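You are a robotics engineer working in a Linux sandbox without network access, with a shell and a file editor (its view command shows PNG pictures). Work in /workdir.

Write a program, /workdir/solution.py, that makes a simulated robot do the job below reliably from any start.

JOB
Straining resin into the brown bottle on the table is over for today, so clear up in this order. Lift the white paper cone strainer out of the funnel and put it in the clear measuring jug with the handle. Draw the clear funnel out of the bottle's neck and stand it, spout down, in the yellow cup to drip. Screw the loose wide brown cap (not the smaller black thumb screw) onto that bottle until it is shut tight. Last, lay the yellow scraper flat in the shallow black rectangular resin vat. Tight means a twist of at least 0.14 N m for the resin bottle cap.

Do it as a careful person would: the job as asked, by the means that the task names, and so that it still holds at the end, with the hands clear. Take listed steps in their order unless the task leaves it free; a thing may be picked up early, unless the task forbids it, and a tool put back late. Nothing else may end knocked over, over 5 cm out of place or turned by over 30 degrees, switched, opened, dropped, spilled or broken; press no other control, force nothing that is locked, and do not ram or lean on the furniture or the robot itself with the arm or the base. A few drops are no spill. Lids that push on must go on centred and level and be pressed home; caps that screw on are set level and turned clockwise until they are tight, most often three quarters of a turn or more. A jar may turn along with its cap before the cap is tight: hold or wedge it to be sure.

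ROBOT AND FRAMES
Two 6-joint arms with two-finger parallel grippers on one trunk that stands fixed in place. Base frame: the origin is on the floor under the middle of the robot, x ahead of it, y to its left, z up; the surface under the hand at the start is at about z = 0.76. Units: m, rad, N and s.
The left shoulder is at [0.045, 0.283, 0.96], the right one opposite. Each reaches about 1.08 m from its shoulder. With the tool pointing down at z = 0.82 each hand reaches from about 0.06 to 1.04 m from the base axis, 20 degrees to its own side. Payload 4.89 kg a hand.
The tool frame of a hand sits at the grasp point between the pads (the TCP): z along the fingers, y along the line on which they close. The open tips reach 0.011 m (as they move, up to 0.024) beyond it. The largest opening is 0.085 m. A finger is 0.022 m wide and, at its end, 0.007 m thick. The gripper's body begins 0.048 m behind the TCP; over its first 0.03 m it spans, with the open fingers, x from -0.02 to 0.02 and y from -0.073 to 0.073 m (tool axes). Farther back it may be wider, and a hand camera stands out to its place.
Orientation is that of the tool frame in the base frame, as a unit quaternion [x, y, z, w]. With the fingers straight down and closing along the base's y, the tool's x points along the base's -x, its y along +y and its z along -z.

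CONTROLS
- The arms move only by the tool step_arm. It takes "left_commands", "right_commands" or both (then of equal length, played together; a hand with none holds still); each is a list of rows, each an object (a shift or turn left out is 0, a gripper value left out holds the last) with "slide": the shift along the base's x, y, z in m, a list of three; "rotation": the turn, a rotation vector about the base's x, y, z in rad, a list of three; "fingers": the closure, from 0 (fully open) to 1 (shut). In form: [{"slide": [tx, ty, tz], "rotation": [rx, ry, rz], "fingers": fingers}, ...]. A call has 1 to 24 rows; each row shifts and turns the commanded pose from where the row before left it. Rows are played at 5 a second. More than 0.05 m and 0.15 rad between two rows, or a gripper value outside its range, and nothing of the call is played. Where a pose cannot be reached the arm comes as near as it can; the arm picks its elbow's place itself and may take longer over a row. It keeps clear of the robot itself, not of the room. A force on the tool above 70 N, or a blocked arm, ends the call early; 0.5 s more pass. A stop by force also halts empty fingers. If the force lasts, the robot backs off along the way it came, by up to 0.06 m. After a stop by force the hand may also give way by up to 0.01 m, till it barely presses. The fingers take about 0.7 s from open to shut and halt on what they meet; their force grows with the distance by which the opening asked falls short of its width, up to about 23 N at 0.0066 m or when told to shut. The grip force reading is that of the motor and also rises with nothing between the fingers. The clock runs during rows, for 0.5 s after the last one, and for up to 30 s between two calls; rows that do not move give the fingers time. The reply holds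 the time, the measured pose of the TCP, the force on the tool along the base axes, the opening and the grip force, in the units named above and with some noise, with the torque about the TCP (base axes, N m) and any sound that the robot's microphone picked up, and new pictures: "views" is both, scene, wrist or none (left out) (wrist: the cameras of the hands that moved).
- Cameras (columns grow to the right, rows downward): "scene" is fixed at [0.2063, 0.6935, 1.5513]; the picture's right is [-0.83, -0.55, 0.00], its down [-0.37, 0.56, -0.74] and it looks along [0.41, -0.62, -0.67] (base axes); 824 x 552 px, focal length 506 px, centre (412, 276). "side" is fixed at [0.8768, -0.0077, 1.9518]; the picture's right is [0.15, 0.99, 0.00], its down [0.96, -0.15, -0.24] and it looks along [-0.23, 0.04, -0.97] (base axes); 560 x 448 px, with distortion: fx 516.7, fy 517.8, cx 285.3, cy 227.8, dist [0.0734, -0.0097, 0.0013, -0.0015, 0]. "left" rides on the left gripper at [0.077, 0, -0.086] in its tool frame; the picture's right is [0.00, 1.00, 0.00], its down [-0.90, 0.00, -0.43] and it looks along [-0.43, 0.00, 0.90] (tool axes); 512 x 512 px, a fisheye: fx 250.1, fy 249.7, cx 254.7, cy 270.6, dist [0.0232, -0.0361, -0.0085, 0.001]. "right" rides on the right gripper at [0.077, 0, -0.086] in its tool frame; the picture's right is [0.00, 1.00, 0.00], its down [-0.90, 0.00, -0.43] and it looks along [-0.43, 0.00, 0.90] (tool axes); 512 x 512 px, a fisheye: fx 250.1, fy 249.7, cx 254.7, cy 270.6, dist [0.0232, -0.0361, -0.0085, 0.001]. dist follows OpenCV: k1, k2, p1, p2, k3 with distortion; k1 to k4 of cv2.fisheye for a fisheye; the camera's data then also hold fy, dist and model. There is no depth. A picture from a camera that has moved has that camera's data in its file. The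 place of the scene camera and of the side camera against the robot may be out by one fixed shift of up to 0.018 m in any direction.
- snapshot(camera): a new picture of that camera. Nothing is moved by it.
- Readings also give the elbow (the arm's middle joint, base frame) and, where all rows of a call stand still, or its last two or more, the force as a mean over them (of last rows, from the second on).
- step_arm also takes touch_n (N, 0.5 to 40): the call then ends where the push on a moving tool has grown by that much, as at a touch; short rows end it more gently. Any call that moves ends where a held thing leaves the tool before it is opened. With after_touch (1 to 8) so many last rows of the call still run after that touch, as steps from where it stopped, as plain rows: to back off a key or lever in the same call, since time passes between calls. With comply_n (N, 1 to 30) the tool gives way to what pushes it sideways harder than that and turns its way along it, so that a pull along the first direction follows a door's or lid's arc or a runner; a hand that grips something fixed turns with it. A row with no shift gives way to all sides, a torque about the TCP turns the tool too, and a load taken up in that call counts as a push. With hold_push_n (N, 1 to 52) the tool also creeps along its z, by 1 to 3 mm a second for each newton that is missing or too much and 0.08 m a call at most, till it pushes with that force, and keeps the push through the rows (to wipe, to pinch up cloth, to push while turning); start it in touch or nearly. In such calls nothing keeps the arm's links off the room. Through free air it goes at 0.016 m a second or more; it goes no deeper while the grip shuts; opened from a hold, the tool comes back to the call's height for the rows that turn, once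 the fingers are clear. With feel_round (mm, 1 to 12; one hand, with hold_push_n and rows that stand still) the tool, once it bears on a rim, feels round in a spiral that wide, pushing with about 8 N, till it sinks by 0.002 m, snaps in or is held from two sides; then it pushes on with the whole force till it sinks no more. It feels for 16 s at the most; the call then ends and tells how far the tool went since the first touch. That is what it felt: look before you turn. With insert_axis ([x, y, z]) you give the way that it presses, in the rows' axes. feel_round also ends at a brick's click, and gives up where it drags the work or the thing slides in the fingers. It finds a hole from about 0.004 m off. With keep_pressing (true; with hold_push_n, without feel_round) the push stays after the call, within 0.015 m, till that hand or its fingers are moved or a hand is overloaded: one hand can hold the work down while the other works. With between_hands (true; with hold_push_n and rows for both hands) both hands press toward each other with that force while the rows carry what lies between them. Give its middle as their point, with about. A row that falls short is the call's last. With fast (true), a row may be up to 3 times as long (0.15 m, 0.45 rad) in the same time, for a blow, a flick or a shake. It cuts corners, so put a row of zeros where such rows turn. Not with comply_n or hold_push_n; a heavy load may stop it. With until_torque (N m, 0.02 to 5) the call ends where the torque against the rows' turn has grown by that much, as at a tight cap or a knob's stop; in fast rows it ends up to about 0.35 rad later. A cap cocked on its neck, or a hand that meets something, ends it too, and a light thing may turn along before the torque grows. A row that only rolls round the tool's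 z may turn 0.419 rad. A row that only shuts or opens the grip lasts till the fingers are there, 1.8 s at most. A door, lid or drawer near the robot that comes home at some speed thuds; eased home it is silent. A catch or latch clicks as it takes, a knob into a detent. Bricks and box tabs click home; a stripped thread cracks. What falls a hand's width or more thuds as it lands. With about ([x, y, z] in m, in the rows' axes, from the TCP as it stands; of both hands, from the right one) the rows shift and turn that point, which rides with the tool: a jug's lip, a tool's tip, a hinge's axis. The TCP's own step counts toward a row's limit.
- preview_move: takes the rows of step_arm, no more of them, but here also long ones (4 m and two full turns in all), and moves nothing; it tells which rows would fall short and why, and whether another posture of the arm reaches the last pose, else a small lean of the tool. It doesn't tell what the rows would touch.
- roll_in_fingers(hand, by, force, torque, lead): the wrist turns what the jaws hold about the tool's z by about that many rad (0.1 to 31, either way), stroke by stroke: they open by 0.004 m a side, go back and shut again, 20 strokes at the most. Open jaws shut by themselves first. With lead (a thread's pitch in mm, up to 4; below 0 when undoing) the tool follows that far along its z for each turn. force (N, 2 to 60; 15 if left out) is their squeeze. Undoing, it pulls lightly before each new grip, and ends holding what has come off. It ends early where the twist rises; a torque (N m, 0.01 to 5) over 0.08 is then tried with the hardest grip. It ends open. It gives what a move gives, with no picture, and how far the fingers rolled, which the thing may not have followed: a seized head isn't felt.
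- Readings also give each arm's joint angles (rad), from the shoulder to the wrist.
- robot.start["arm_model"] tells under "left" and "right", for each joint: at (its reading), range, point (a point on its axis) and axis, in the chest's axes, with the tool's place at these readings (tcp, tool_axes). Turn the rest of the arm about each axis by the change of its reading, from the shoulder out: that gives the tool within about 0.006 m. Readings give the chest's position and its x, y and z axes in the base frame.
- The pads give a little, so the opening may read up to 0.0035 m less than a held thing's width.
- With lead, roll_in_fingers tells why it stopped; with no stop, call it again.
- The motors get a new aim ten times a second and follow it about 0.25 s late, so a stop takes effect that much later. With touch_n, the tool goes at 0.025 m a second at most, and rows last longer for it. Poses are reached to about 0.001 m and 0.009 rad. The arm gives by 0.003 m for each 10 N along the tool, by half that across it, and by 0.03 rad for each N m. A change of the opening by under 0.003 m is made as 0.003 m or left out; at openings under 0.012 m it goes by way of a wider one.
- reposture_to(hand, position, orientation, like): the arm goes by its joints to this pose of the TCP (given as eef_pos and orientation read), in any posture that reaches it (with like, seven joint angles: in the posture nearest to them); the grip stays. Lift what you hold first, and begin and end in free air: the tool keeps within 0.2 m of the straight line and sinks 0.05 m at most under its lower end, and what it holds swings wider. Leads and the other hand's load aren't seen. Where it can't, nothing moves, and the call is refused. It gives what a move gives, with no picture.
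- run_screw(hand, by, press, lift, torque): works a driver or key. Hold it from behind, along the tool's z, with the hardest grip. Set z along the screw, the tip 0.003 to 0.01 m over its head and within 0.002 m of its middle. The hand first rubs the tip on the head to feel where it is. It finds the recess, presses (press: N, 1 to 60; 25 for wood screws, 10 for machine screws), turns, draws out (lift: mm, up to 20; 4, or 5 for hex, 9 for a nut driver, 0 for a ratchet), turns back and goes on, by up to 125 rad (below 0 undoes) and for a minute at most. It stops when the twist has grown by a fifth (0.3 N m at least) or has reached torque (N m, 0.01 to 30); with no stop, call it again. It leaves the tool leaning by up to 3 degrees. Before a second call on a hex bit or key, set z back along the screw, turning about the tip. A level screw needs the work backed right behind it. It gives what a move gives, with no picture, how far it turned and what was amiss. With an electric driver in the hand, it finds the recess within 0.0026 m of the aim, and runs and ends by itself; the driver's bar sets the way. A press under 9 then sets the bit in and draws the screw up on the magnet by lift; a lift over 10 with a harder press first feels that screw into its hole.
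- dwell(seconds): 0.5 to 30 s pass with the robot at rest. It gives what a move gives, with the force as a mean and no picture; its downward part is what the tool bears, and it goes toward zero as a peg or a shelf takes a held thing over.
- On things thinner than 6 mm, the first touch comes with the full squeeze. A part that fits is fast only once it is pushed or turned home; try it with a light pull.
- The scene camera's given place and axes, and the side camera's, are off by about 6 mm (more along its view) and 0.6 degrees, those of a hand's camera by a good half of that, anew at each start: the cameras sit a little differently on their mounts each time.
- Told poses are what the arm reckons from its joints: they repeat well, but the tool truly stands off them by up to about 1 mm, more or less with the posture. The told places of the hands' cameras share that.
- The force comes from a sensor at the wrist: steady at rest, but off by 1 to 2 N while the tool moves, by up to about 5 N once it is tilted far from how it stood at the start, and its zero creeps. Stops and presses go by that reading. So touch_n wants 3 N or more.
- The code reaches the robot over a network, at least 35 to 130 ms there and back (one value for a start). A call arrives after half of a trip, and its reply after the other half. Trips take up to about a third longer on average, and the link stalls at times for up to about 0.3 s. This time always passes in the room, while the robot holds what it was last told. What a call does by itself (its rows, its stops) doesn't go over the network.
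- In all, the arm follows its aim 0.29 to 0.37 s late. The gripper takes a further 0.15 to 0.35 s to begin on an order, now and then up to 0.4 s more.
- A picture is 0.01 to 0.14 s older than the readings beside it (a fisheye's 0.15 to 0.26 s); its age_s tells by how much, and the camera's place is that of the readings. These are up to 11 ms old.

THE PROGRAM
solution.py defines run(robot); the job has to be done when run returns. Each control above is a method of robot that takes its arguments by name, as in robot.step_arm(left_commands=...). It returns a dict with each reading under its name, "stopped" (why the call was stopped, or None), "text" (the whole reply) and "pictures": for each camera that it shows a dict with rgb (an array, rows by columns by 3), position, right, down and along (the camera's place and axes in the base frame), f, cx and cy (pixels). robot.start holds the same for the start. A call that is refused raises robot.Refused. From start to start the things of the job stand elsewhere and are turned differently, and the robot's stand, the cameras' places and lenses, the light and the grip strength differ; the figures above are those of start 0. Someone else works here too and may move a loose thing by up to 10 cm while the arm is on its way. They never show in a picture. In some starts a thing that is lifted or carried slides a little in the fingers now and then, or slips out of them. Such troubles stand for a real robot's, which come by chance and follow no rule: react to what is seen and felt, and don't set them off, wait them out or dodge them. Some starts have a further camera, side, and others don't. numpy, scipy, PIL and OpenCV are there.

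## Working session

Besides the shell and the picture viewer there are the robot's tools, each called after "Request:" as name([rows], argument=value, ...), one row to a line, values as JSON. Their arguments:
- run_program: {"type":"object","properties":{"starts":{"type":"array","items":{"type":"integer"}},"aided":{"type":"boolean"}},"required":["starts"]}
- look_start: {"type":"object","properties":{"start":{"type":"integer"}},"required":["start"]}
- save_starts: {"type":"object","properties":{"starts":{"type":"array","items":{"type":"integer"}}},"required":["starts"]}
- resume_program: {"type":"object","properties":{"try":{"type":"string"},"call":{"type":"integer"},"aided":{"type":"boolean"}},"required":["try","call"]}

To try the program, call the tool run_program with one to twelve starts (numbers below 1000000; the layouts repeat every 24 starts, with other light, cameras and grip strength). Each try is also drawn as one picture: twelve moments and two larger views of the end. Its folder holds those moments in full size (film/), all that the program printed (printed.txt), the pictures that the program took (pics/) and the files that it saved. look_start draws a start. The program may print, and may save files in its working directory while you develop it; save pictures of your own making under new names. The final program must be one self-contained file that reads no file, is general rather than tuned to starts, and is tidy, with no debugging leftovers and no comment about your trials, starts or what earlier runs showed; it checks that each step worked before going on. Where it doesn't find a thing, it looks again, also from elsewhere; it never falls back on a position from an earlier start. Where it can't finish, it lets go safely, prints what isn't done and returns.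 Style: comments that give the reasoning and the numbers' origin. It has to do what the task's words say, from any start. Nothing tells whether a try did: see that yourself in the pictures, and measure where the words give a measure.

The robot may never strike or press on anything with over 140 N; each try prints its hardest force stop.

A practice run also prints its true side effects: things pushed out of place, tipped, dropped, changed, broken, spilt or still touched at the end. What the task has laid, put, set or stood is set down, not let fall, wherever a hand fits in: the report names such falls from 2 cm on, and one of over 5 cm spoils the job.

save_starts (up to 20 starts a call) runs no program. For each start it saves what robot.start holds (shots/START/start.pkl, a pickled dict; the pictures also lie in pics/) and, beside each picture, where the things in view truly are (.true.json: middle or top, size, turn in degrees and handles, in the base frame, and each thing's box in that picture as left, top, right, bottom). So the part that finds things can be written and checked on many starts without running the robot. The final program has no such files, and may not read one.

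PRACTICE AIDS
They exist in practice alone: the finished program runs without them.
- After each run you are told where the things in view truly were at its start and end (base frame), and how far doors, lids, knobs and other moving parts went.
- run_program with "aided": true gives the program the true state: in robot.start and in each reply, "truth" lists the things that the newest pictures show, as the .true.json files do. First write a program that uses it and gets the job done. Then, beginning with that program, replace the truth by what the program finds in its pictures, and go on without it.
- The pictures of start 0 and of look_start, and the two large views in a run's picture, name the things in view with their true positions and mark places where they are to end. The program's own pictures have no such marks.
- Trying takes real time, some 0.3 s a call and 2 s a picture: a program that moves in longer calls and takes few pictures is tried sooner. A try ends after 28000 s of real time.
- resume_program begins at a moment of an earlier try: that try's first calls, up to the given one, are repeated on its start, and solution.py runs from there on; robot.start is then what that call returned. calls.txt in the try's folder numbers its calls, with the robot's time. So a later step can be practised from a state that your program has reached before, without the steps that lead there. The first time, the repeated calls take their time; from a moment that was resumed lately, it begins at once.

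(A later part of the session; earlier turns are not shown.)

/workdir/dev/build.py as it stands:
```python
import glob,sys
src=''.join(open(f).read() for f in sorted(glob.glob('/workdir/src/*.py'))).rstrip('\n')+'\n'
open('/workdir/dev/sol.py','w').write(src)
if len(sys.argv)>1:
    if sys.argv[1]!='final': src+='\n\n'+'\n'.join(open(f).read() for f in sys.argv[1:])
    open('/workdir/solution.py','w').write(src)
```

View /workdir/out/m1.png

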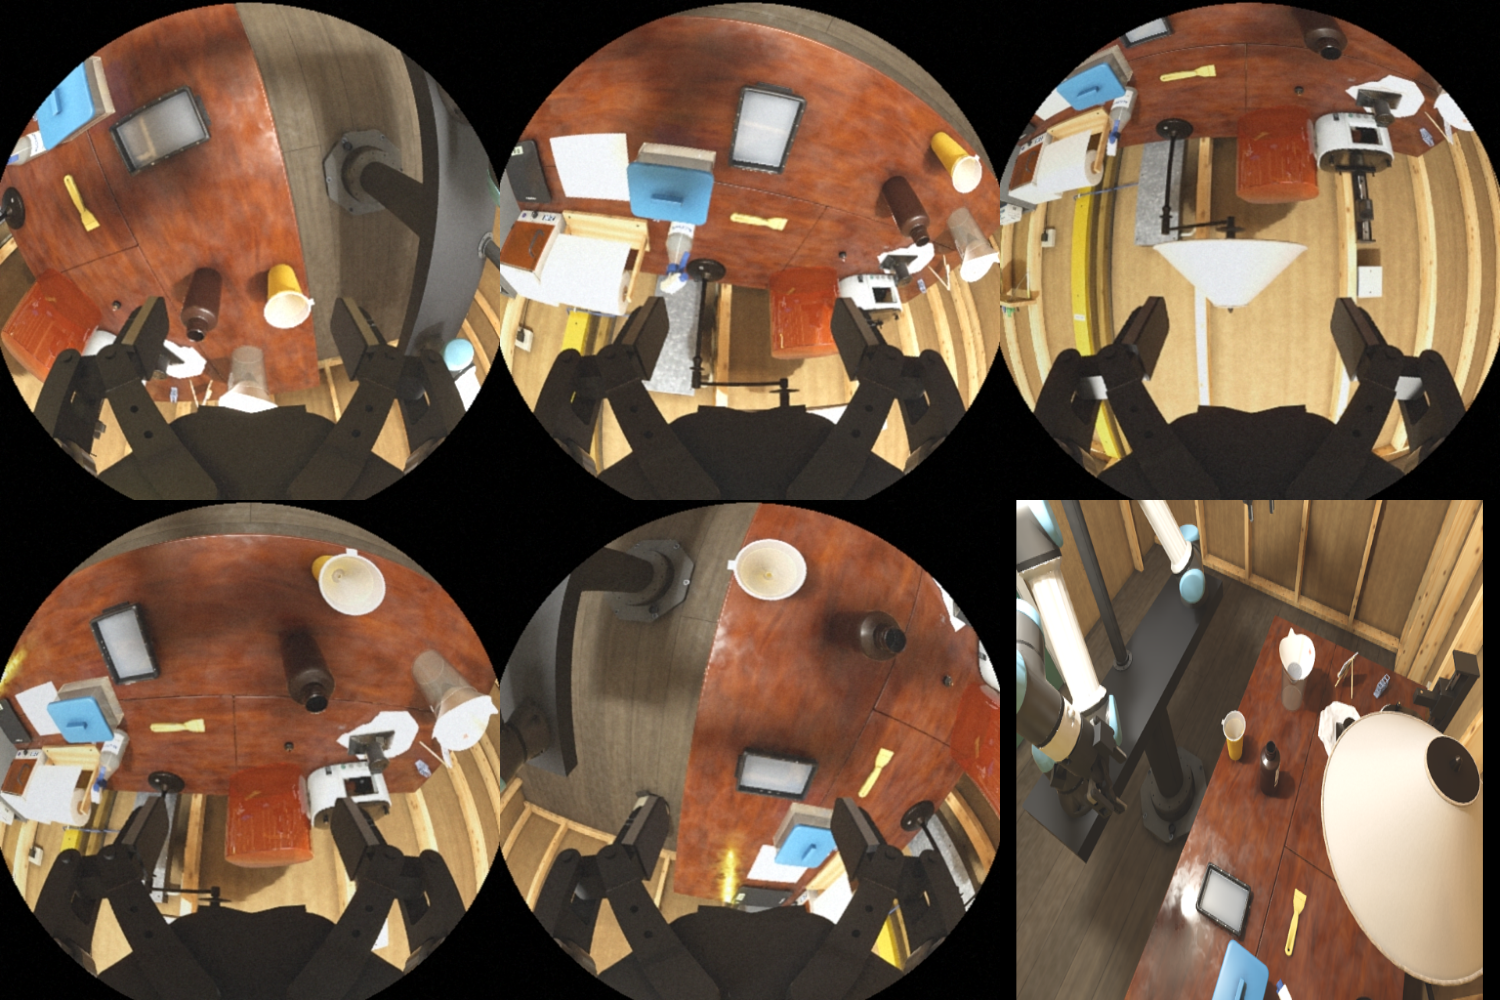

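```bash
cd /workdir && python dev/build.py dev/hook.py && cp -r src /tmp/src_v4 && python -c "import solution" && rm -f log.txt; cat dev/lg.py
```

```text
"compact view of logs: lg.py [-a] run-prefix"
import sys,glob,re
A=sys.argv[1:]; full='-a' in A; A=[a for a in A if a!='-a']
runs=sorted(glob.glob('/workdir/runs/*')); pre=A[0] if A else runs[-1].split('/')[-1][:3]
for r in runs:
    if not r.split('/')[-1].startswith(pre): continue
    print('==',r.split('/')[-1]); plan=[]; lastr=''
    for l in open(r+'/log.txt'):
        if 'joints allow' in l: continue
        l=l.rstrip(); e=re.search(r'err (\[.*?\])',l); big=e and max(map(abs,eval(e.group(1))))>4
        sc=re.search(r'\[\((\d\.\d+), (\d\.\d+)\)',l); low=sc and float(sc.group(1))*float(sc.group(2))<0.3
        m=re.search(r'plan_(pick) \((\w+).*-> \((\w+)',l)
        if m: plan.append(f'{m.group(2)[:4]}:{m.group(3)[0]}')
        if 'hand_over' in l: plan.append('HANDOVER')
        m=re.search(r'plan_(hold) \((\w+).*-> \((\S+) (\w+)',l)
        if m: plan.append(f'{m.group(2)[:4]}:{m.group(4)[0]}{float(m.group(3)):.1f}')
        ck=re.search(r'(?:check_load|spot).*-> (\d\.\d+)',l)
        if not full and 'RAISED' in l and l.split('RAISED')[1]==lastr: continue
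        if 'RAISED' in l: lastr=l.split('RAISED')[1]
        elif 'recover' in l: lastr=''
        if 'roll_in' in l and 'torque asked' in l: plan.append('roll'+l.split('rolled: ')[1][:3]); continue
        if full or 'RAISED' in l or ('STOP' in l and "['touch']" not in l) or 'False' in l or big or low or (ck and float(ck.group(1))<0.43) or ' sup ' in l or 'NOTE' in l:
            print('  ',re.sub(r' \[0\.0[15], 0\.0[15],[^\]]*\]','',l)[:230])
    print('   plan',*plan)
```

Request:
run_program(starts=[23,37,38,39,40,41,43,44,45,46], aided=true)

```text
start 23: the program ran to its end; ended at 439 s after 176 calls; force stops 0; side effects: none; picture: runs/031_start23/film.png
truly, at the start (base frame, m): paint strainer middle [0.784, 0.08, 0.98], turned -20.0 degrees; measuring jug middle [0.526, 0.453, 0.832], turned -19.0 degrees; funnel middle [0.788, 0.078, 0.934], turned -20.0 degrees; plastic beaker top [0.563, 0.148, 0.764], turned -153.0 degrees; grey resin bottle middle [0.784, 0.08, 0.844], turned -62.0 degrees; plastic scraper middle [0.787, -0.108, 0.765], turned -7.0 degrees; vat top [0.827, -0.257, 0.764], turned 157.0 degrees; plastic cup middle [0.563, 0.148, 0.81], turned -153.0 degrees
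truly, at the end (base frame, m): paint strainer middle [0.512, 0.46, 0.889], turned -36.0 degrees; measuring jug middle [0.526, 0.453, 0.832], turned -19.0 degrees; funnel middle [0.565, 0.148, 0.835], turned -30.0 degrees; plastic beaker top [0.563, 0.148, 0.764], turned -153.0 degrees; grey resin bottle middle [0.783, 0.078, 0.844], turned -63.0 degrees; plastic scraper middle [0.831, -0.258, 0.767], turned -23.0 degrees; vat top [0.827, -0.257, 0.764], turned 157.0 degrees; wash tub lid middle [0.765, -0.462, 0.852], turned -90.0 degrees
truly, parts that move: spray trigger turns from 0 (shut) to 26 (open) degrees: -0 at the start, -0 to -0 on the way, -0 at the end; easel back leg turns from 0 (shut) to 34 (open) degrees: -0 at the start, -0 to -0 on the way, -0 at the end; printer carriage slides from -88 (shut) to 55 (open) mm: -0 at the start, -0 to -0 on the way, -0 at the end; right vat clamp turns from 0 (shut) to 90 (open) degrees: 0 at the start, 0 to 0 on the way, 0 at the end; left vat clamp turns from 0 (shut) to 90 (open) degrees: 0 at the start, 0 to 0 on the way, 0 at the end; printer clean button slides from 0 (shut) to 2 (open) mm: -0 at the start, -0 to -0 on the way, -0 at the end; printer print button slides from 0 (shut) to 2 (open) mm: -0 at the start, -0 to -0 on the way, -0 at the end; printer home button slides from 0 (shut) to 2 (open) mm: -0 at the start, -0 to -0 on the way, -0 at the end

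start 37: the program ran to its end; ended at 503 s after 222 calls; force stops 0; side effects: none; picture: runs/031_start37/film.png
truly, at the start (base frame, m): paint strainer middle [0.825, 0.113, 0.98], turned 57.0 degrees; measuring jug middle [0.577, 0.398, 0.832], turned 117.0 degrees; funnel middle [0.827, 0.117, 0.934], turned 57.0 degrees; plastic beaker top [0.53, 0.001, 0.764], turned 152.0 degrees; grey resin bottle middle [0.825, 0.113, 0.844], turned 16.0 degrees; plastic scraper middle [0.889, -0.249, 0.765], turned -142.0 degrees; vat top [0.689, -0.229, 0.764], turned -91.0 degrees; plastic cup middle [0.53, 0.001, 0.81], turned 152.0 degrees
truly, at the end (base frame, m): paint strainer middle [0.583, 0.383, 0.891], turned 59.0 degrees; measuring jug middle [0.577, 0.398, 0.832], turned 117.0 degrees; funnel middle [0.529, 0.006, 0.835], turned 60.0 degrees; plastic beaker top [0.53, 0.001, 0.764], turned 152.0 degrees; grey resin bottle middle [0.826, 0.113, 0.844], turned 18.0 degrees; plastic scraper middle [0.69, -0.229, 0.767], turned 88.0 degrees; vat top [0.689, -0.229, 0.764], turned -91.0 degrees
truly, parts that move: spray trigger turns from 0 (shut) to 26 (open) degrees: -0 at the start, -0 to -0 on the way, -0 at the end; easel back leg turns from 0 (shut) to 34 (open) degrees: -0 at the start, -0 to -0 on the way, -0 at the end; left vat clamp turns from 0 (shut) to 90 (open) degrees: 0 at the start, 0 to 0 on the way, 0 at the end; printer clean button slides from 0 (shut) to 2 (open) mm: -0 at the start, -0 to -0 on the way, -0 at the end; printer print button slides from 0 (shut) to 2 (open) mm: -0 at the start, -0 to -0 on the way, -0 at the end; printer up button slides from 0 (shut) to 2 (open) mm: -0 at the start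, -0 to -0 on the way, -0 at the end; printer power switch slides from 0 (shut) to 9 (open) mm: -0 at the start, -0 to -0 on the way, -0 at the end; lamp swing arm turns from 0 (shut) to 80 (open) degrees: 0 at the start, 0 to 0 on the way, 0 at the end

start 38: the program ran to its end; ended at 301 s after 116 calls; force stops 0; side effects: none; picture: runs/031_start38/film.png
truly, at the start (base frame, m): paint strainer middle [0.636, 0.168, 0.98], turned 132.0 degrees; measuring jug middle [0.516, 0.324, 0.832], turned -91.0 degrees; funnel middle [0.633, 0.171, 0.934], turned 132.0 degrees; plastic beaker top [0.453, 0.084, 0.764], turned -43.0 degrees; grey resin bottle middle [0.636, 0.168, 0.844], turned 90.0 degrees; plastic scraper middle [0.655, -0.095, 0.765], turned 41.0 degrees; vat top [0.5, -0.224, 0.764], turned 94.0 degrees; plastic cup middle [0.453, 0.084, 0.81], turned -43.0 degrees; resin vat middle [0.5, -0.224, 0.773], turned 94.0 degrees
truly, at the end (base frame, m): paint strainer middle [0.514, 0.337, 0.891], turned 142.0 degrees; measuring jug middle [0.516, 0.324, 0.832], turned -91.0 degrees; funnel middle [0.449, 0.085, 0.835], turned 125.0 degrees; plastic beaker top [0.453, 0.084, 0.764], turned -43.0 degrees; grey resin bottle middle [0.642, 0.171, 0.844], turned 86.0 degrees; plastic scraper middle [0.5, -0.226, 0.767], turned 94.0 degrees; vat top [0.5, -0.224, 0.764], turned 94.0 degrees; resin bottle cap middle [0.642, 0.171, 0.921], turned -179.0 degrees; wash tub lid middle [0.715, -0.462, 0.852], turned -90.0 degrees; resin vat middle [0.5, -0.224, 0.773], turned 94.0 degrees; spray trigger middle [0.821, -0.416, 0.924], turned to -0.0 degrees (shut 0.0, open 26.0)
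truly, parts that move: spray trigger turns from 0 (shut) to 26 (open) degrees: -0 at the start, -0 to -0 on the way, -0 at the end; easel back leg turns from 0 (shut) to 34 (open) degrees: -0 at the start, -0 to -0 on the way, -0 at the end; lamp swing arm turns from 0 (shut) to 80 (open) degrees: 0 at the start, 0 to 0 on the way, 0 at the end; printer power switch slides from 0 (shut) to 9 (open) mm: -0 at the start, -0 to -0 on the way, -0 at the end; middle table drawer slides from 0 (shut) to 330 (open) mm: 0 at the start, 0 to 0 on the way, 0 at the end; printer print button slides from 0 (shut) to 2 (open) mm: -0 at the start, -0 to -0 on the way, -0 at the end; right vat clamp turns from 0 (shut) to 90 (open) degrees: 0 at the start, 0 to 0 on the way, 0 at the end; printer clean button slides from 0 (shut) to 2 (open) mm: -0 at the start, -0 to -0 on the way, -0 at the end

start 39: the program ran to its end; ended at 334 s after 123 calls; force stops 0; side effects: none; picture: runs/031_start39/film.png
truly, at the start (base frame, m): paint strainer middle [0.749, 0.072, 0.98], turned -48.0 degrees; measuring jug middle [0.623, 0.482, 0.832], turned 89.0 degrees; funnel middle [0.752, 0.069, 0.934], turned -48.0 degrees; plastic beaker top [0.581, -0.15, 0.764], turned -51.0 degrees; grey resin bottle middle [0.749, 0.072, 0.844], turned -90.0 degrees; plastic scraper middle [0.747, -0.086, 0.765], turned -144.0 degrees; vat top [0.968, -0.318, 0.764], turned -178.0 degrees; plastic cup middle [0.581, -0.15, 0.81], turned -51.0 degrees
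truly, at the end (base frame, m): paint strainer middle [0.622, 0.468, 0.889], turned -72.0 degrees; measuring jug middle [0.623, 0.482, 0.832], turned 89.0 degrees; funnel middle [0.583, -0.152, 0.835], turned -62.0 degrees; plastic beaker top [0.581, -0.15, 0.764], turned -51.0 degrees; grey resin bottle middle [0.748, 0.071, 0.844], turned -90.0 degrees; plastic scraper middle [0.97, -0.318, 0.767], turned 2.0 degrees; vat top [0.968, -0.318, 0.764], turned -178.0 degrees
truly, parts that move: spray trigger turns from 0 (shut) to 26 (open) degrees: -0 at the start, -0 to -0 on the way, -0 at the end; middle table drawer slides from 0 (shut) to 330 (open) mm: 0 at the start, 0 to 0 on the way, 0 at the end; lamp swing arm turns from 0 (shut) to 80 (open) degrees: 0 at the start, 0 to 0 on the way, 0 at the end; easel back leg turns from 0 (shut) to 34 (open) degrees: -0 at the start, -0 to -0 on the way, -0 at the end; left table drawer slides from 0 (shut) to 330 (open) mm: 0 at the start, 0 to 0 on the way, 0 at the end; printer home button slides from 0 (shut) to 2 (open) mm: -0 at the start, -0 to -0 on the way, -0 at the end; printer clean button slides from 0 (shut) to 2 (open) mm: -0 at the start, -0 to -0 on the way, -0 at the end; printer up button slides from 0 (shut) to 2 (open) mm: -0 at the start, -0 to -0 on the way, -0 at the end

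start 40: the program ran to its end; ended at 347 s after 129 calls; force stops 0; side effects: none; picture: runs/031_start40/film.png
truly, at the start (base frame, m): paint strainer middle [0.901, 0.024, 0.98], turned -41.0 degrees; measuring jug middle [0.609, 0.222, 0.832], turned -145.0 degrees; funnel middle [0.904, 0.021, 0.934], turned -41.0 degrees; plastic beaker top [0.705, -0.184, 0.764], turned 5.0 degrees; grey resin bottle middle [0.901, 0.024, 0.844], turned -83.0 degrees; plastic scraper middle [1.008, -0.305, 0.765], turned -39.0 degrees; vat top [0.654, -0.431, 0.764], turned 80.0 degrees
truly, at the end (base frame, m): paint strainer middle [0.621, 0.231, 0.89], turned -33.0 degrees; measuring jug middle [0.609, 0.222, 0.832], turned -145.0 degrees; funnel middle [0.707, -0.189, 0.835], turned -33.0 degrees; plastic beaker top [0.705, -0.184, 0.764], turned 5.0 degrees; grey resin bottle middle [0.901, 0.02, 0.844], turned -87.0 degrees; plastic scraper middle [0.655, -0.433, 0.767], turned -100.0 degrees; vat top [0.654, -0.431, 0.764], turned 80.0 degrees; resin vat middle [0.654, -0.431, 0.773], turned 80.0 degrees
truly, parts that move: spray trigger turns from 0 (shut) to 26 (open) degrees: -0 at the start, -0 to -0 on the way, -0 at the end; lamp swing arm turns from 0 (shut) to 80 (open) degrees: 0 at the start, 0 to 0 on the way, 0 at the end; right vat clamp turns from 0 (shut) to 90 (open) degrees: 0 at the start, 0 to 0 on the way, 0 at the end; printer power switch slides from 0 (shut) to 9 (open) mm: -0 at the start, -0 to -0 on the way, -0 at the end; printer print button slides from 0 (shut) to 2 (open) mm: -0 at the start, -0 to -0 on the way, -0 at the end; printer carriage slides from -88 (shut) to 55 (open) mm: -0 at the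 start, -0 to -0 on the way, -0 at the end; left table drawer slides from 0 (shut) to 330 (open) mm: 0 at the start, 0 to 0 on the way, 0 at the end; printer clean button slides from 0 (shut) to 2 (open) mm: -0 at the start, -0 to -0 on the way, -0 at the end

start 41: the program ran to its end; ended at 341 s after 134 calls; force stops 0; side effects: none; picture: runs/031_start41/film.png
truly, at the start (base frame, m): paint strainer middle [0.733, 0.066, 0.98], turned 167.0 degrees; measuring jug middle [0.636, 0.433, 0.832], turned 55.0 degrees; funnel middle [0.729, 0.067, 0.934], turned 167.0 degrees; plastic beaker top [0.524, -0.347, 0.764], turned 34.0 degrees; grey resin bottle middle [0.733, 0.066, 0.844], turned 126.0 degrees; plastic scraper middle [0.744, -0.192, 0.765], turned -71.0 degrees; vat top [0.856, -0.372, 0.764], turned -31.0 degrees; plastic cup middle [0.524, -0.347, 0.81], turned 34.0 degrees
truly, at the end (base frame, m): paint strainer middle [0.628, 0.421, 0.89], turned 165.0 degrees; measuring jug middle [0.636, 0.433, 0.832], turned 55.0 degrees; funnel middle [0.519, -0.344, 0.835], turned 165.0 degrees; plastic beaker top [0.524, -0.347, 0.764], turned 34.0 degrees; grey resin bottle middle [0.736, 0.067, 0.844], turned 126.0 degrees; plastic scraper middle [0.858, -0.373, 0.767], turned -31.0 degrees; vat top [0.856, -0.372, 0.764], turned -31.0 degrees; plastic cup middle [0.524, -0.347, 0.81], turned 34.0 degrees
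truly, parts that move: spray trigger turns from 0 (shut) to 26 (open) degrees: -0 at the start, -0 to -0 on the way, -0 at the end; easel back leg turns from 0 (shut) to 34 (open) degrees: -0 at the start, -0 to -0 on the way, -0 at the end; left vat clamp turns from 0 (shut) to 90 (open) degrees: 0 at the start, 0 to 0 on the way, 0 at the end; printer carriage slides from -88 (shut) to 55 (open) mm: -0 at the start, -0 to -0 on the way, -0 at the end; printer home button slides from 0 (shut) to 2 (open) mm: -0 at the start, -0 to -0 on the way, -0 at the end; printer clean button slides from 0 (shut) to 2 (open) mm: -0 at the start, -0 to -0 on the way, -0 at the end; printer print button slides from 0 (shut) to 2 (open) mm: -0 at the start, -0 to -0 on the way, -0 at the end; right vat clamp turns from 0 (shut) to 90 (open) degrees: 0 at the start, 0 to 0 on the way, 0 at the end

start 43: the program ran to its end; ended at 368 s after 134 calls; force stops 0; side effects: none; picture: runs/031_start43/film.png
truly, at the start (base frame, m): paint strainer middle [0.772, -0.121, 0.98], turned 12.0 degrees; measuring jug middle [0.589, 0.526, 0.832], turned 94.0 degrees; funnel middle [0.776, -0.12, 0.934], turned 12.0 degrees; plastic beaker top [0.501, -0.257, 0.764], turned -13.0 degrees; grey resin bottle middle [0.772, -0.121, 0.844], turned -29.0 degrees; plastic scraper middle [0.596, 0.132, 0.765], turned 163.0 degrees; vat top [0.84, -0.284, 0.764], turned 5.0 degrees; plastic cup middle [0.501, -0.257, 0.81], turned -13.0 degrees
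truly, at the end (base frame, m): paint strainer middle [0.588, 0.51, 0.891], turned 20.0 degrees; measuring jug middle [0.589, 0.526, 0.832], turned 94.0 degrees; funnel middle [0.503, -0.257, 0.835], turned 18.0 degrees; plastic beaker top [0.501, -0.257, 0.764], turned -13.0 degrees; grey resin bottle middle [0.772, -0.124, 0.844], turned -30.0 degrees; plastic scraper middle [0.841, -0.284, 0.767], turned -175.0 degrees; vat top [0.84, -0.284, 0.764], turned 5.0 degrees; plastic cup middle [0.501, -0.257, 0.81], turned -13.0 degrees; wash tub lid middle [0.765, -0.512, 0.852], turned -90.0 degrees
truly, parts that move: spray trigger turns from 0 (shut) to 26 (open) degrees: -0 at the start, -0 to -0 on the way, -0 at the end; easel back leg turns from 0 (shut) to 34 (open) degrees: -0 at the start, -0 to -0 on the way, -0 at the end; lamp swing arm turns from 0 (shut) to 80 (open) degrees: 0 at the start, 0 to 0 on the way, 0 at the end; right vat clamp turns from 0 (shut) to 90 (open) degrees: 0 at the start, 0 to 0 on the way, 0 at the end; printer power switch slides from 0 (shut) to 9 (open) mm: -0 at the start, -0 to -0 on the way, -0 at the end; printer print button slides from 0 (shut) to 2 (open) mm: -0 at the start, -0 to -0 on the way, -0 at the end; middle table drawer slides from 0 (shut) to 330 (open) mm: 0 at the start, 0 to 0 on the way, 0 at the end; printer clean button slides from 0 (shut) to 2 (open) mm: -0 at the start, -0 to -0 on the way, -0 at the end

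start 44: the program ran to its end; ended at 308 s after 122 calls; force stops 0; side effects: none; picture: runs/031_start44/film.png
truly, at the start (base frame, m): paint strainer middle [0.701, 0.097, 0.98], turned 49.0 degrees; measuring jug middle [0.669, 0.422, 0.832], turned 9.0 degrees; funnel middle [0.704, 0.1, 0.934], turned 49.0 degrees; plastic beaker top [0.585, 0.065, 0.764], turned 53.0 degrees; grey resin bottle middle [0.701, 0.097, 0.844], turned 7.0 degrees; plastic scraper middle [0.795, -0.017, 0.765], turned 79.0 degrees; vat top [0.72, -0.331, 0.764], turned -179.0 degrees; plastic cup middle [0.585, 0.065, 0.81], turned 53.0 degrees
truly, at the end (base frame, m): paint strainer middle [0.653, 0.419, 0.89], turned 54.0 degrees; measuring jug middle [0.669, 0.422, 0.832], turned 9.0 degrees; funnel middle [0.587, 0.066, 0.835], turned 51.0 degrees; plastic beaker top [0.585, 0.065, 0.764], turned 53.0 degrees; grey resin bottle middle [0.699, 0.095, 0.844], turned 9.0 degrees; plastic scraper middle [0.72, -0.331, 0.767], turned 1.0 degrees; vat top [0.72, -0.331, 0.764], turned -179.0 degrees
truly, parts that move: spray trigger turns from 0 (shut) to 26 (open) degrees: -0 at the start, -0 to -0 on the way, -0 at the end; easel back leg turns from 0 (shut) to 34 (open) degrees: -0 at the start, -0 to -0 on the way, -0 at the end; left vat clamp turns from 0 (shut) to 90 (open) degrees: 0 at the start, 0 to 0 on the way, 0 at the end; printer up button slides from 0 (shut) to 2 (open) mm: -0 at the start, -0 to -0 on the way, -0 at the end; printer home button slides from 0 (shut) to 2 (open) mm: -0 at the start, -0 to -0 on the way, -0 at the end; printer clean button slides from 0 (shut) to 2 (open) mm: -0 at the start, -0 to -0 on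 the way, -0 at the end; printer print button slides from 0 (shut) to 2 (open) mm: -0 at the start, -0 to -0 on the way, -0 at the end; printer power switch slides from 0 (shut) to 9 (open) mm: -0 at the start, -0 to -0 on the way, -0 at the end

start 45: the program ran to its end; ended at 381 s after 139 calls; force stops 0; side effects: none; picture: runs/031_start45/film.png
truly, at the start (base frame, m): paint strainer middle [0.71, -0.075, 0.98], turned 141.0 degrees; measuring jug middle [0.696, 0.25, 0.832], turned 99.0 degrees; funnel middle [0.707, -0.072, 0.934], turned 141.0 degrees; plastic beaker top [0.543, -0.044, 0.764], turned -5.0 degrees; grey resin bottle middle [0.71, -0.075, 0.844], turned 99.0 degrees; plastic scraper middle [0.923, -0.353, 0.765], turned -89.0 degrees; vat top [0.682, -0.413, 0.764], turned 4.0 degrees; resin vat middle [0.682, -0.413, 0.773], turned 4.0 degrees; wash tub lid middle [0.815, -0.562, 0.852], turned -90.0 degrees; spray trigger middle [0.921, -0.516, 0.924], turned to -0.0 degrees (shut 0.0, open 26.0)
truly, at the end (base frame, m): paint strainer middle [0.7, 0.23, 0.891], turned 145.0 degrees; measuring jug middle [0.696, 0.25, 0.832], turned 100.0 degrees; funnel middle [0.54, -0.045, 0.835], turned 153.0 degrees; plastic beaker top [0.543, -0.044, 0.764], turned -4.0 degrees; grey resin bottle middle [0.711, -0.074, 0.844], turned 100.0 degrees; plastic scraper middle [0.682, -0.413, 0.767], turned 4.0 degrees; vat top [0.682, -0.413, 0.764], turned 4.0 degrees
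truly, parts that move: spray trigger turns from 0 (shut) to 26 (open) degrees: -0 at the start, -0 to -0 on the way, -0 at the end; right vat clamp turns from 0 (shut) to 90 (open) degrees: 0 at the start, 0 to 0 on the way, 0 at the end; printer print button slides from 0 (shut) to 2 (open) mm: -0 at the start, -0 to -0 on the way, -0 at the end; printer power switch slides from 0 (shut) to 9 (open) mm: -0 at the start, -0 to -0 on the way, -0 at the end; printer clean button slides from 0 (shut) to 2 (open) mm: -0 at the start, -0 to -0 on the way, -0 at the end; middle table drawer slides from 0 (shut) to 330 (open) mm: 0 at the start, 0 to 0 on the way, 0 at the end; easel back leg turns from 0 (shut) to 34 (open) degrees: -0 at the start, -0 to -0 on the way, -0 at the end; left table drawer slides from 0 (shut) to 330 (open) mm: 0 at the start, 0 to 0 on the way, 0 at the end

start 46: the program ran to its end; ended at 318 s after 118 calls; force stops 0; side effects: none; picture: runs/031_start46/film.png
truly, at the start (base frame, m): paint strainer middle [0.761, 0.063, 0.98], turned 56.0 degrees; measuring jug middle [0.482, 0.23, 0.832], turned 179.0 degrees; funnel middle [0.764, 0.067, 0.934], turned 56.0 degrees; plastic beaker top [0.457, -0.052, 0.764], turned 95.0 degrees; grey resin bottle middle [0.761, 0.063, 0.844], turned 14.0 degrees; plastic scraper middle [0.647, -0.089, 0.765], turned -54.0 degrees; vat top [0.52, -0.4, 0.764], turned -12.0 degrees
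truly, at the end (base frame, m): paint strainer middle [0.496, 0.231, 0.891], turned 55.0 degrees; measuring jug middle [0.482, 0.23, 0.832], turned 179.0 degrees; funnel middle [0.458, -0.046, 0.835], turned 54.0 degrees; plastic beaker top [0.457, -0.052, 0.764], turned 95.0 degrees; grey resin bottle middle [0.764, 0.061, 0.844], turned 15.0 degrees; plastic scraper middle [0.52, -0.401, 0.767], turned -12.0 degrees; vat top [0.52, -0.4, 0.764], turned -12.0 degrees; resin vat middle [0.52, -0.4, 0.773], turned -12.0 degrees; wash tub lid middle [0.715, -0.512, 0.852], turned -90.0 degrees; spray trigger middle [0.821, -0.466, 0.924], turned to -0.0 degrees (shut 0.0, open 26.0)
truly, parts that move: spray trigger turns from 0 (shut) to 26 (open) degrees: -0 at the start, -0 to -0 on the way, -0 at the end; easel back leg turns from 0 (shut) to 34 (open) degrees: -0 at the start, -0 to -0 on the way, -0 at the end; lamp swing arm turns from 0 (shut) to 80 (open) degrees: 0 at the start, 0 to 0 on the way, 0 at the end; left vat clamp turns from 0 (shut) to 90 (open) degrees: 0 at the start, 0 to 0 on the way, 0 at the end; printer carriage slides from -88 (shut) to 55 (open) mm: -0 at the start, -0 to -0 on the way, -0 at the end; right vat clamp turns from 0 (shut) to 90 (open) degrees: 0 at the start, 0 to 0 on the way, 0 at the end; printer clean button slides from 0 (shut) to 2 (open) mm: -0 at the start, -0 to -0 on the way, -0 at the end; printer power switch slides from 0 (shut) to 9 (open) mm: -0 at the start, -0 to -0 on the way, -0 at the end
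```

```bash
cd /workdir; cat runs/031*/printed.txt | head; python dev/lg.py 031 | cut -c1-200 | head -90
```

```text
== 031_start23
   #15 move (strainer) RAISED Trouble('the strainer has slipped out of the fingers')
   #22 t80 search (strainer 0.450) -> True NOTE strainer [0.785, 0.076, 0.917] tilt 11 yaw 148 | err [1, 1, 0] tilt 12 yaw -32.0 [(0.47, 0.9), (0.47, 0.89)] cpu 6.0
   #34 t116 funnel_seated () -> False [0.878, 0.991] [0.48 0.56 0.64 0.53]
   #132 step_arm STOP ['heard: thud'] [[0.802, -0.11, 0.825]]
   #133 move (scraper) RAISED Trouble('the scraper has slipped out of the fingers')
   #139 t363 search (scraper 0.450) -> True NOTE scraper [0.787, -0.107, 0.76] tilt 0 yaw -8 | err [0, -1, 0] tilt 0 yaw -7.0 [(0.98, 0.56), (0.45, 0.68)] cpu 2.9
   #171 t425 check_load (right) -> 0.613 scraper [0.832, -0.259, 0.751] tilt 1 yaw -24 | err [1, -1, -12] tilt 1 yaw -23.0 w 0.0224
   plan stra:l stra:l funn:l cap:r left:l11.6 righ:r2.3 roll7.5 scra:r scra:r
== 031_start37
   #85 t204 spot (cap 0.030) -> 0.722 cap [0.824, 0.114, 0.92] tilt 3 yaw 18 | err [-2, 1, 5] tilt 0 yaw -67.0
      sup [0.1 0.4] scraper [0.887, -0.248, 0.76] tilt 0 yaw -142 | err [-59, 41, 0] tilt 0 yaw -129.0 [(0.4, 0.34), (0.4, 0.33)]
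   #98 spot (scraper (.)) RAISED Trouble('the scraper is not where it was')
   #105 t291 search (scraper 0.450) -> True NOTE scraper [0.947, -0.287, 0.76] tilt 0 yaw -128 | err [1, 2, 0] tilt 0 yaw -129.0 [(0.97, 0.91), (0.66, 0.19)] cpu 3.0
   #118 t324 check_load (right) -> 0.498 scraper [0.689, -0.23, 0.804] tilt 2 yaw -91 | err [0, 9, 3] tilt 1 yaw -91.0 w 0.0224
   #121 t328 check_load (right) -> 0.541 scraper [0.691, -0.229, 0.8] tilt 2 yaw -92 | err [2, 10, 14] tilt 2 yaw -92.0 w 0.0224
   #126 t339 check_load (right) -> 0.558 scraper [0.69, -0.228, 0.807] tilt 0 yaw -92 | err [2, 10, 14] tilt 4 yaw -91.0 w 0.0224
   #128 t342 check_load (right) -> 0.559 scraper [0.689, -0.228, 0.806] tilt 1 yaw -92 | err [1, 9, 14] tilt 5 yaw -91.0 w 0.0224
   #131 t345 check_load (right) -> 0.513 scraper [0.689, -0.226, 0.793] tilt 5 yaw -91 | err [2, 13, 15] tilt 9 yaw -90.0 w 0.0224
   #133 t348 check_load (right) -> 0.505 scraper [0.688, -0.226, 0.792] tilt 4 yaw -91 | err [2, 13, 16] tilt 10 yaw -90.0 w 0.0224
   #138 t360 check_load (right) -> 0.582 scraper [0.688, -0.23, 0.805] tilt 1 yaw -91 | err [2, 9, 16] tilt 5 yaw -90.0 w 0.0224
   #140 t362 check_load (right) -> 0.575 scraper [0.689, -0.225, 0.808] tilt 1 yaw -91 | err [2, 14, 18] tilt 6 yaw -90.0 w 0.0224
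   #142 t364 check_load (right) -> 0.549 scraper [0.689, -0.226, 0.808] tilt 0 yaw -91 | err [2, 15, 20] tilt 6 yaw -90.0 w 0.0224
   #144 t366 check_load (right) -> 0.481 scraper [0.689, -0.227, 0.804] tilt 3 yaw -92 | err [2, 17, 17] tilt 5 yaw -91.0 w 0.0224
   #147 t370 check_load (right) -> 0.406 scraper [0.689, -0.229, 0.796] tilt 0 yaw -92 | err [2, 17, 19] tilt 11 yaw -90.0 w 0.0224
   #149 t373 check_load (right) -> 0.379 scraper [0.689, -0.229, 0.794] tilt 0 yaw -92 | err [2, 18, 19] tilt 11 yaw -90.0 w 0.0224
   #152 t376 check_load (right) -> 0.563 scraper [0.689, -0.231, 0.805] tilt 0 yaw -92 | err [2, 17, 18] tilt 11 yaw -90.0 w 0.0224
   #154 t378 check_load (right) -> 0.553 scraper [0.689, -0.23, 0.807] tilt 1 yaw -92 | err [2, 14, 19] tilt 11 yaw -90.0 w 0.0224
   #157 t382 check_load (right) -> 0.428 scraper [0.687, -0.229, 0.795] tilt 2 yaw -92 | err [2, 15, 19] tilt 11 yaw -91.0 w 0.0224
   #159 t385 check_load (right) -> 0.445 scraper [0.687, -0.227, 0.79] tilt 3 yaw -92 | err [2, 16, 15] tilt 11 yaw -91.0 w 0.0224
   #164 t397 check_load (right) -> 0.540 scraper [0.689, -0.231, 0.807] tilt 1 yaw -91 | err [2, 12, 16] tilt 9 yaw -90.0 w 0.0224
   #167 t401 check_load (right) -> 0.452 scraper [0.688, -0.23, 0.795] tilt 1 yaw -92 | err [2, 14, 18] tilt 11 yaw -90.0 w 0.0224
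   #169 t403 check_load (right) -> 0.465 scraper [0.688, -0.23, 0.79] tilt 4 yaw -92 | err [2, 14, 15] tilt 11 yaw -90.0 w 0.0224
   #174 t416 check_load (right) -> 0.545 scraper [0.689, -0.23, 0.807] tilt 2 yaw -91 | err [2, 14, 16] tilt 15 yaw -90.0 w 0.0224
   #177 t420 check_load (right) -> 0.422 scraper [0.687, -0.229, 0.794] tilt 0 yaw -92 | err [1, 14, 19] tilt 11 yaw -90.0 w 0.0224
   #179 t422 check_load (right) -> 0.463 scraper [0.688, -0.228, 0.79] tilt 3 yaw -92 | err [2, 16, 15] tilt 11 yaw -90.0 w 0.0224
   #180 put (right) RAISED Trouble('the scraper does not go into the vat')
   #185 t439 check_load (right) -> 0.442 scraper [0.434, -0.442, 1.129] tilt 32 yaw 39 | err [-13, -8, 9] tilt 37 yaw 41.0 w 0.0224
   #188 t448 check_load (right) -> 0.502 scraper [0.69, -0.227, 0.795] tilt 0 yaw 89 | err [-2, -12, 5] tilt 4 yaw 89.0 w 0.0220
   #190 t451 check_load (right) -> 0.518 scraper [0.687, -0.225, 0.807] tilt 0 yaw 89 | err [-2, -11, 7] tilt 4 yaw 89.0 w 0.0220
   #192 t453 check_load (right) -> 0.452 scraper [0.687, -0.223, 0.807] tilt 2 yaw 89 | err [-2, -11, 8] tilt 3 yaw 89.0 w 0.0220
   #194 t456 check_load (right) -> 0.477 scraper [0.687, -0.225, 0.805] tilt 0 yaw 89 | err [-2, -12, 6] tilt 5 yaw 89.0 w 0.0220
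   #196 t458 check_load (right) -> 0.448 scraper [0.687, -0.232, 0.806] tilt 1 yaw 89 | err [-2, -15, 7] tilt 4 yaw 89.0 w 0.0220
   #198 t461 check_load (right) -> 0.471 scraper [0.688, -0.227, 0.805] tilt 1 yaw 89 | err [-2, -13, 6] tilt 5 yaw 89.0 w 0.0220
   #201 t465 check_load (right) -> 0.488 scraper [0.687, -0.227, 0.791] tilt 2 yaw 88 | err [-2, -13, 8] tilt 4 yaw 88.0 w 0.0220
   #203 t467 check_load (right) -> 0.598 scraper [0.687, -0.219, 0.786] tilt 2 yaw 88 | err [-2, -5, 11] tilt 11 yaw 88.0 w 0.0220
   #208 t478 check_load (right) -> 0.560 scraper [0.687, -0.229, 0.8] tilt 5 yaw 89 | err [-2, -6, 5] tilt 9 yaw 89.0 w 0.0220
   #220 t496 spot (scraper) -> 0.896 scraper [0.688, -0.231, 0.767] tilt 3 yaw 88 | err [-2, -2, 5] tilt 0 yaw 88.0
   plan stra:l funn:l cap:r left:l12.5 righ:r2.6 roll7.5 scra:r scra:r
== 031_start38
   #41 t112 check_load (left) -> 0.499 funnel [0.64, 0.175, 0.946] tilt 3 yaw 132 | err [6, 6, -4] tilt 2 yaw 130.0 w 0.0032
   #44 t122 check_load (left) -> 0.422 funnel [0.455, 0.083, 0.886] tilt 1 yaw 126 | err [5, 5, -4] tilt 5 yaw 125.0 w 0.0032
   plan stra:l funn:l cap:r left:l10.2 righ:r3.2 roll7.5 scra:r
== 031_start39
   #17 t66 funnel_seated () -> False [0.888, 0.98] [0.25 0.29 0.4  0.  ]
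   #118 t320 spot (vat) -> 0.400 vat [0.966, -0.317, 0.76] tilt 0 yaw -179 | err [-2, 1, 1] tilt 0 yaw -178.0
   plan stra:l funn:l cap:r left:l2.3 righ:r3.0 roll7.5 scra:r
== 031_start40
   #17 t68 funnel_seated () -> False [0.904, 1.005] [0.26 0.49 0.51 0.  ]
   #95 t232 spot (cap 0.030) -> 0.661 cap [0.849, 0.176, 0.92] tilt 1 yaw -18 | err [-2, 1, 5] tilt 0 yaw -108.0
   #99 t280 spot (cap 0.030) -> 0.719 cap [0.85, 0.173, 0.915] tilt 1 yaw -18 | err [-2, 1, 5] tilt 0 yaw 157.0
   plan stra:l funn:r cap:r left:l322.4 righ:r9.9 roll7.5 scra:r
== 031_start41
   #111 t292 spot (scraper) -> 0.142 scraper [0.804, -0.182, 0.76] tilt 0 yaw -58 | err [1, 1, 0] tilt 0 yaw -58.0
   #112 t294 grip (right scraper . 0.050) -> False w 0.0487
   plan stra:l funn:l cap:r left:l2.3 righ:r2.3 roll7.4 scra:r scra:r
== 031_start43
      sup [0.18 0.48] scraper [0.596, 0.133, 0.76] tilt 0 yaw 163 | err [-90, 29, 0] tilt 0 yaw 162.0 [(0.48, 0.24), (0.48, 0.23)]
   #101 spot (scraper (.)) RAISED Trouble('the scraper is not where it was')
   #108 t308 search (scraper 0.450) -> True NOTE scraper [0.687, 0.102, 0.76] tilt 0 yaw 162 | err [1, -2, 0] tilt 0 yaw 162.0 [(0.82, 0.83), (0.55, 0.22)] cpu 3.1
   #129 t355 check_load (right) -> 0.706 scraper [0.839, -0.284, 0.767] tilt 2 yaw -175 | err [-2, 0, 5] tilt 0 yaw -175.0 w 0.0224
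   #132 t359 spot (scraper) -> 0.847 scraper [0.841, -0.283, 0.767] tilt 4 yaw -175 | err [0, 0, 5] tilt 0 yaw -175.0
   plan stra:l funn:r cap:r left:l2.6 righ:r5.3 roll7.5 scra:r scra:r
== 031_start44
   plan stra:l funn:r cap:r left:l8.8 righ:r6.4 roll7.5 scra:r
== 031_start45
   #97 t278 spot (scraper) -> 0.173 scraper [0.911, -0.288, 0.76] tilt 0 yaw -93 | err [2, -1, 0] tilt 0 yaw -93.0
   #98 t280 grip (right scraper . 0.050) -> False w 0.0491
   #109 bring (right 0.043) RAISED Trouble('the scraper has slipped out of the fingers')
   #115 t321 search (scraper 0.450) -> True NOTE scraper [0.828, -0.349, 0.76] tilt 0 yaw -120 | err [3, 1, 0] tilt 0 yaw -120.0 [(0.97, 0.81), (0.97, 0.8)] cpu 2.7
   plan stra:l funn:l cap:r left:l8.2 righ:r3.0 roll7.9 scra:r scra:r scra:r
== 031_start46
   plan stra:l funn:l cap:r left:l208.9 righ:r2.4 roll7.5 scra:r
```

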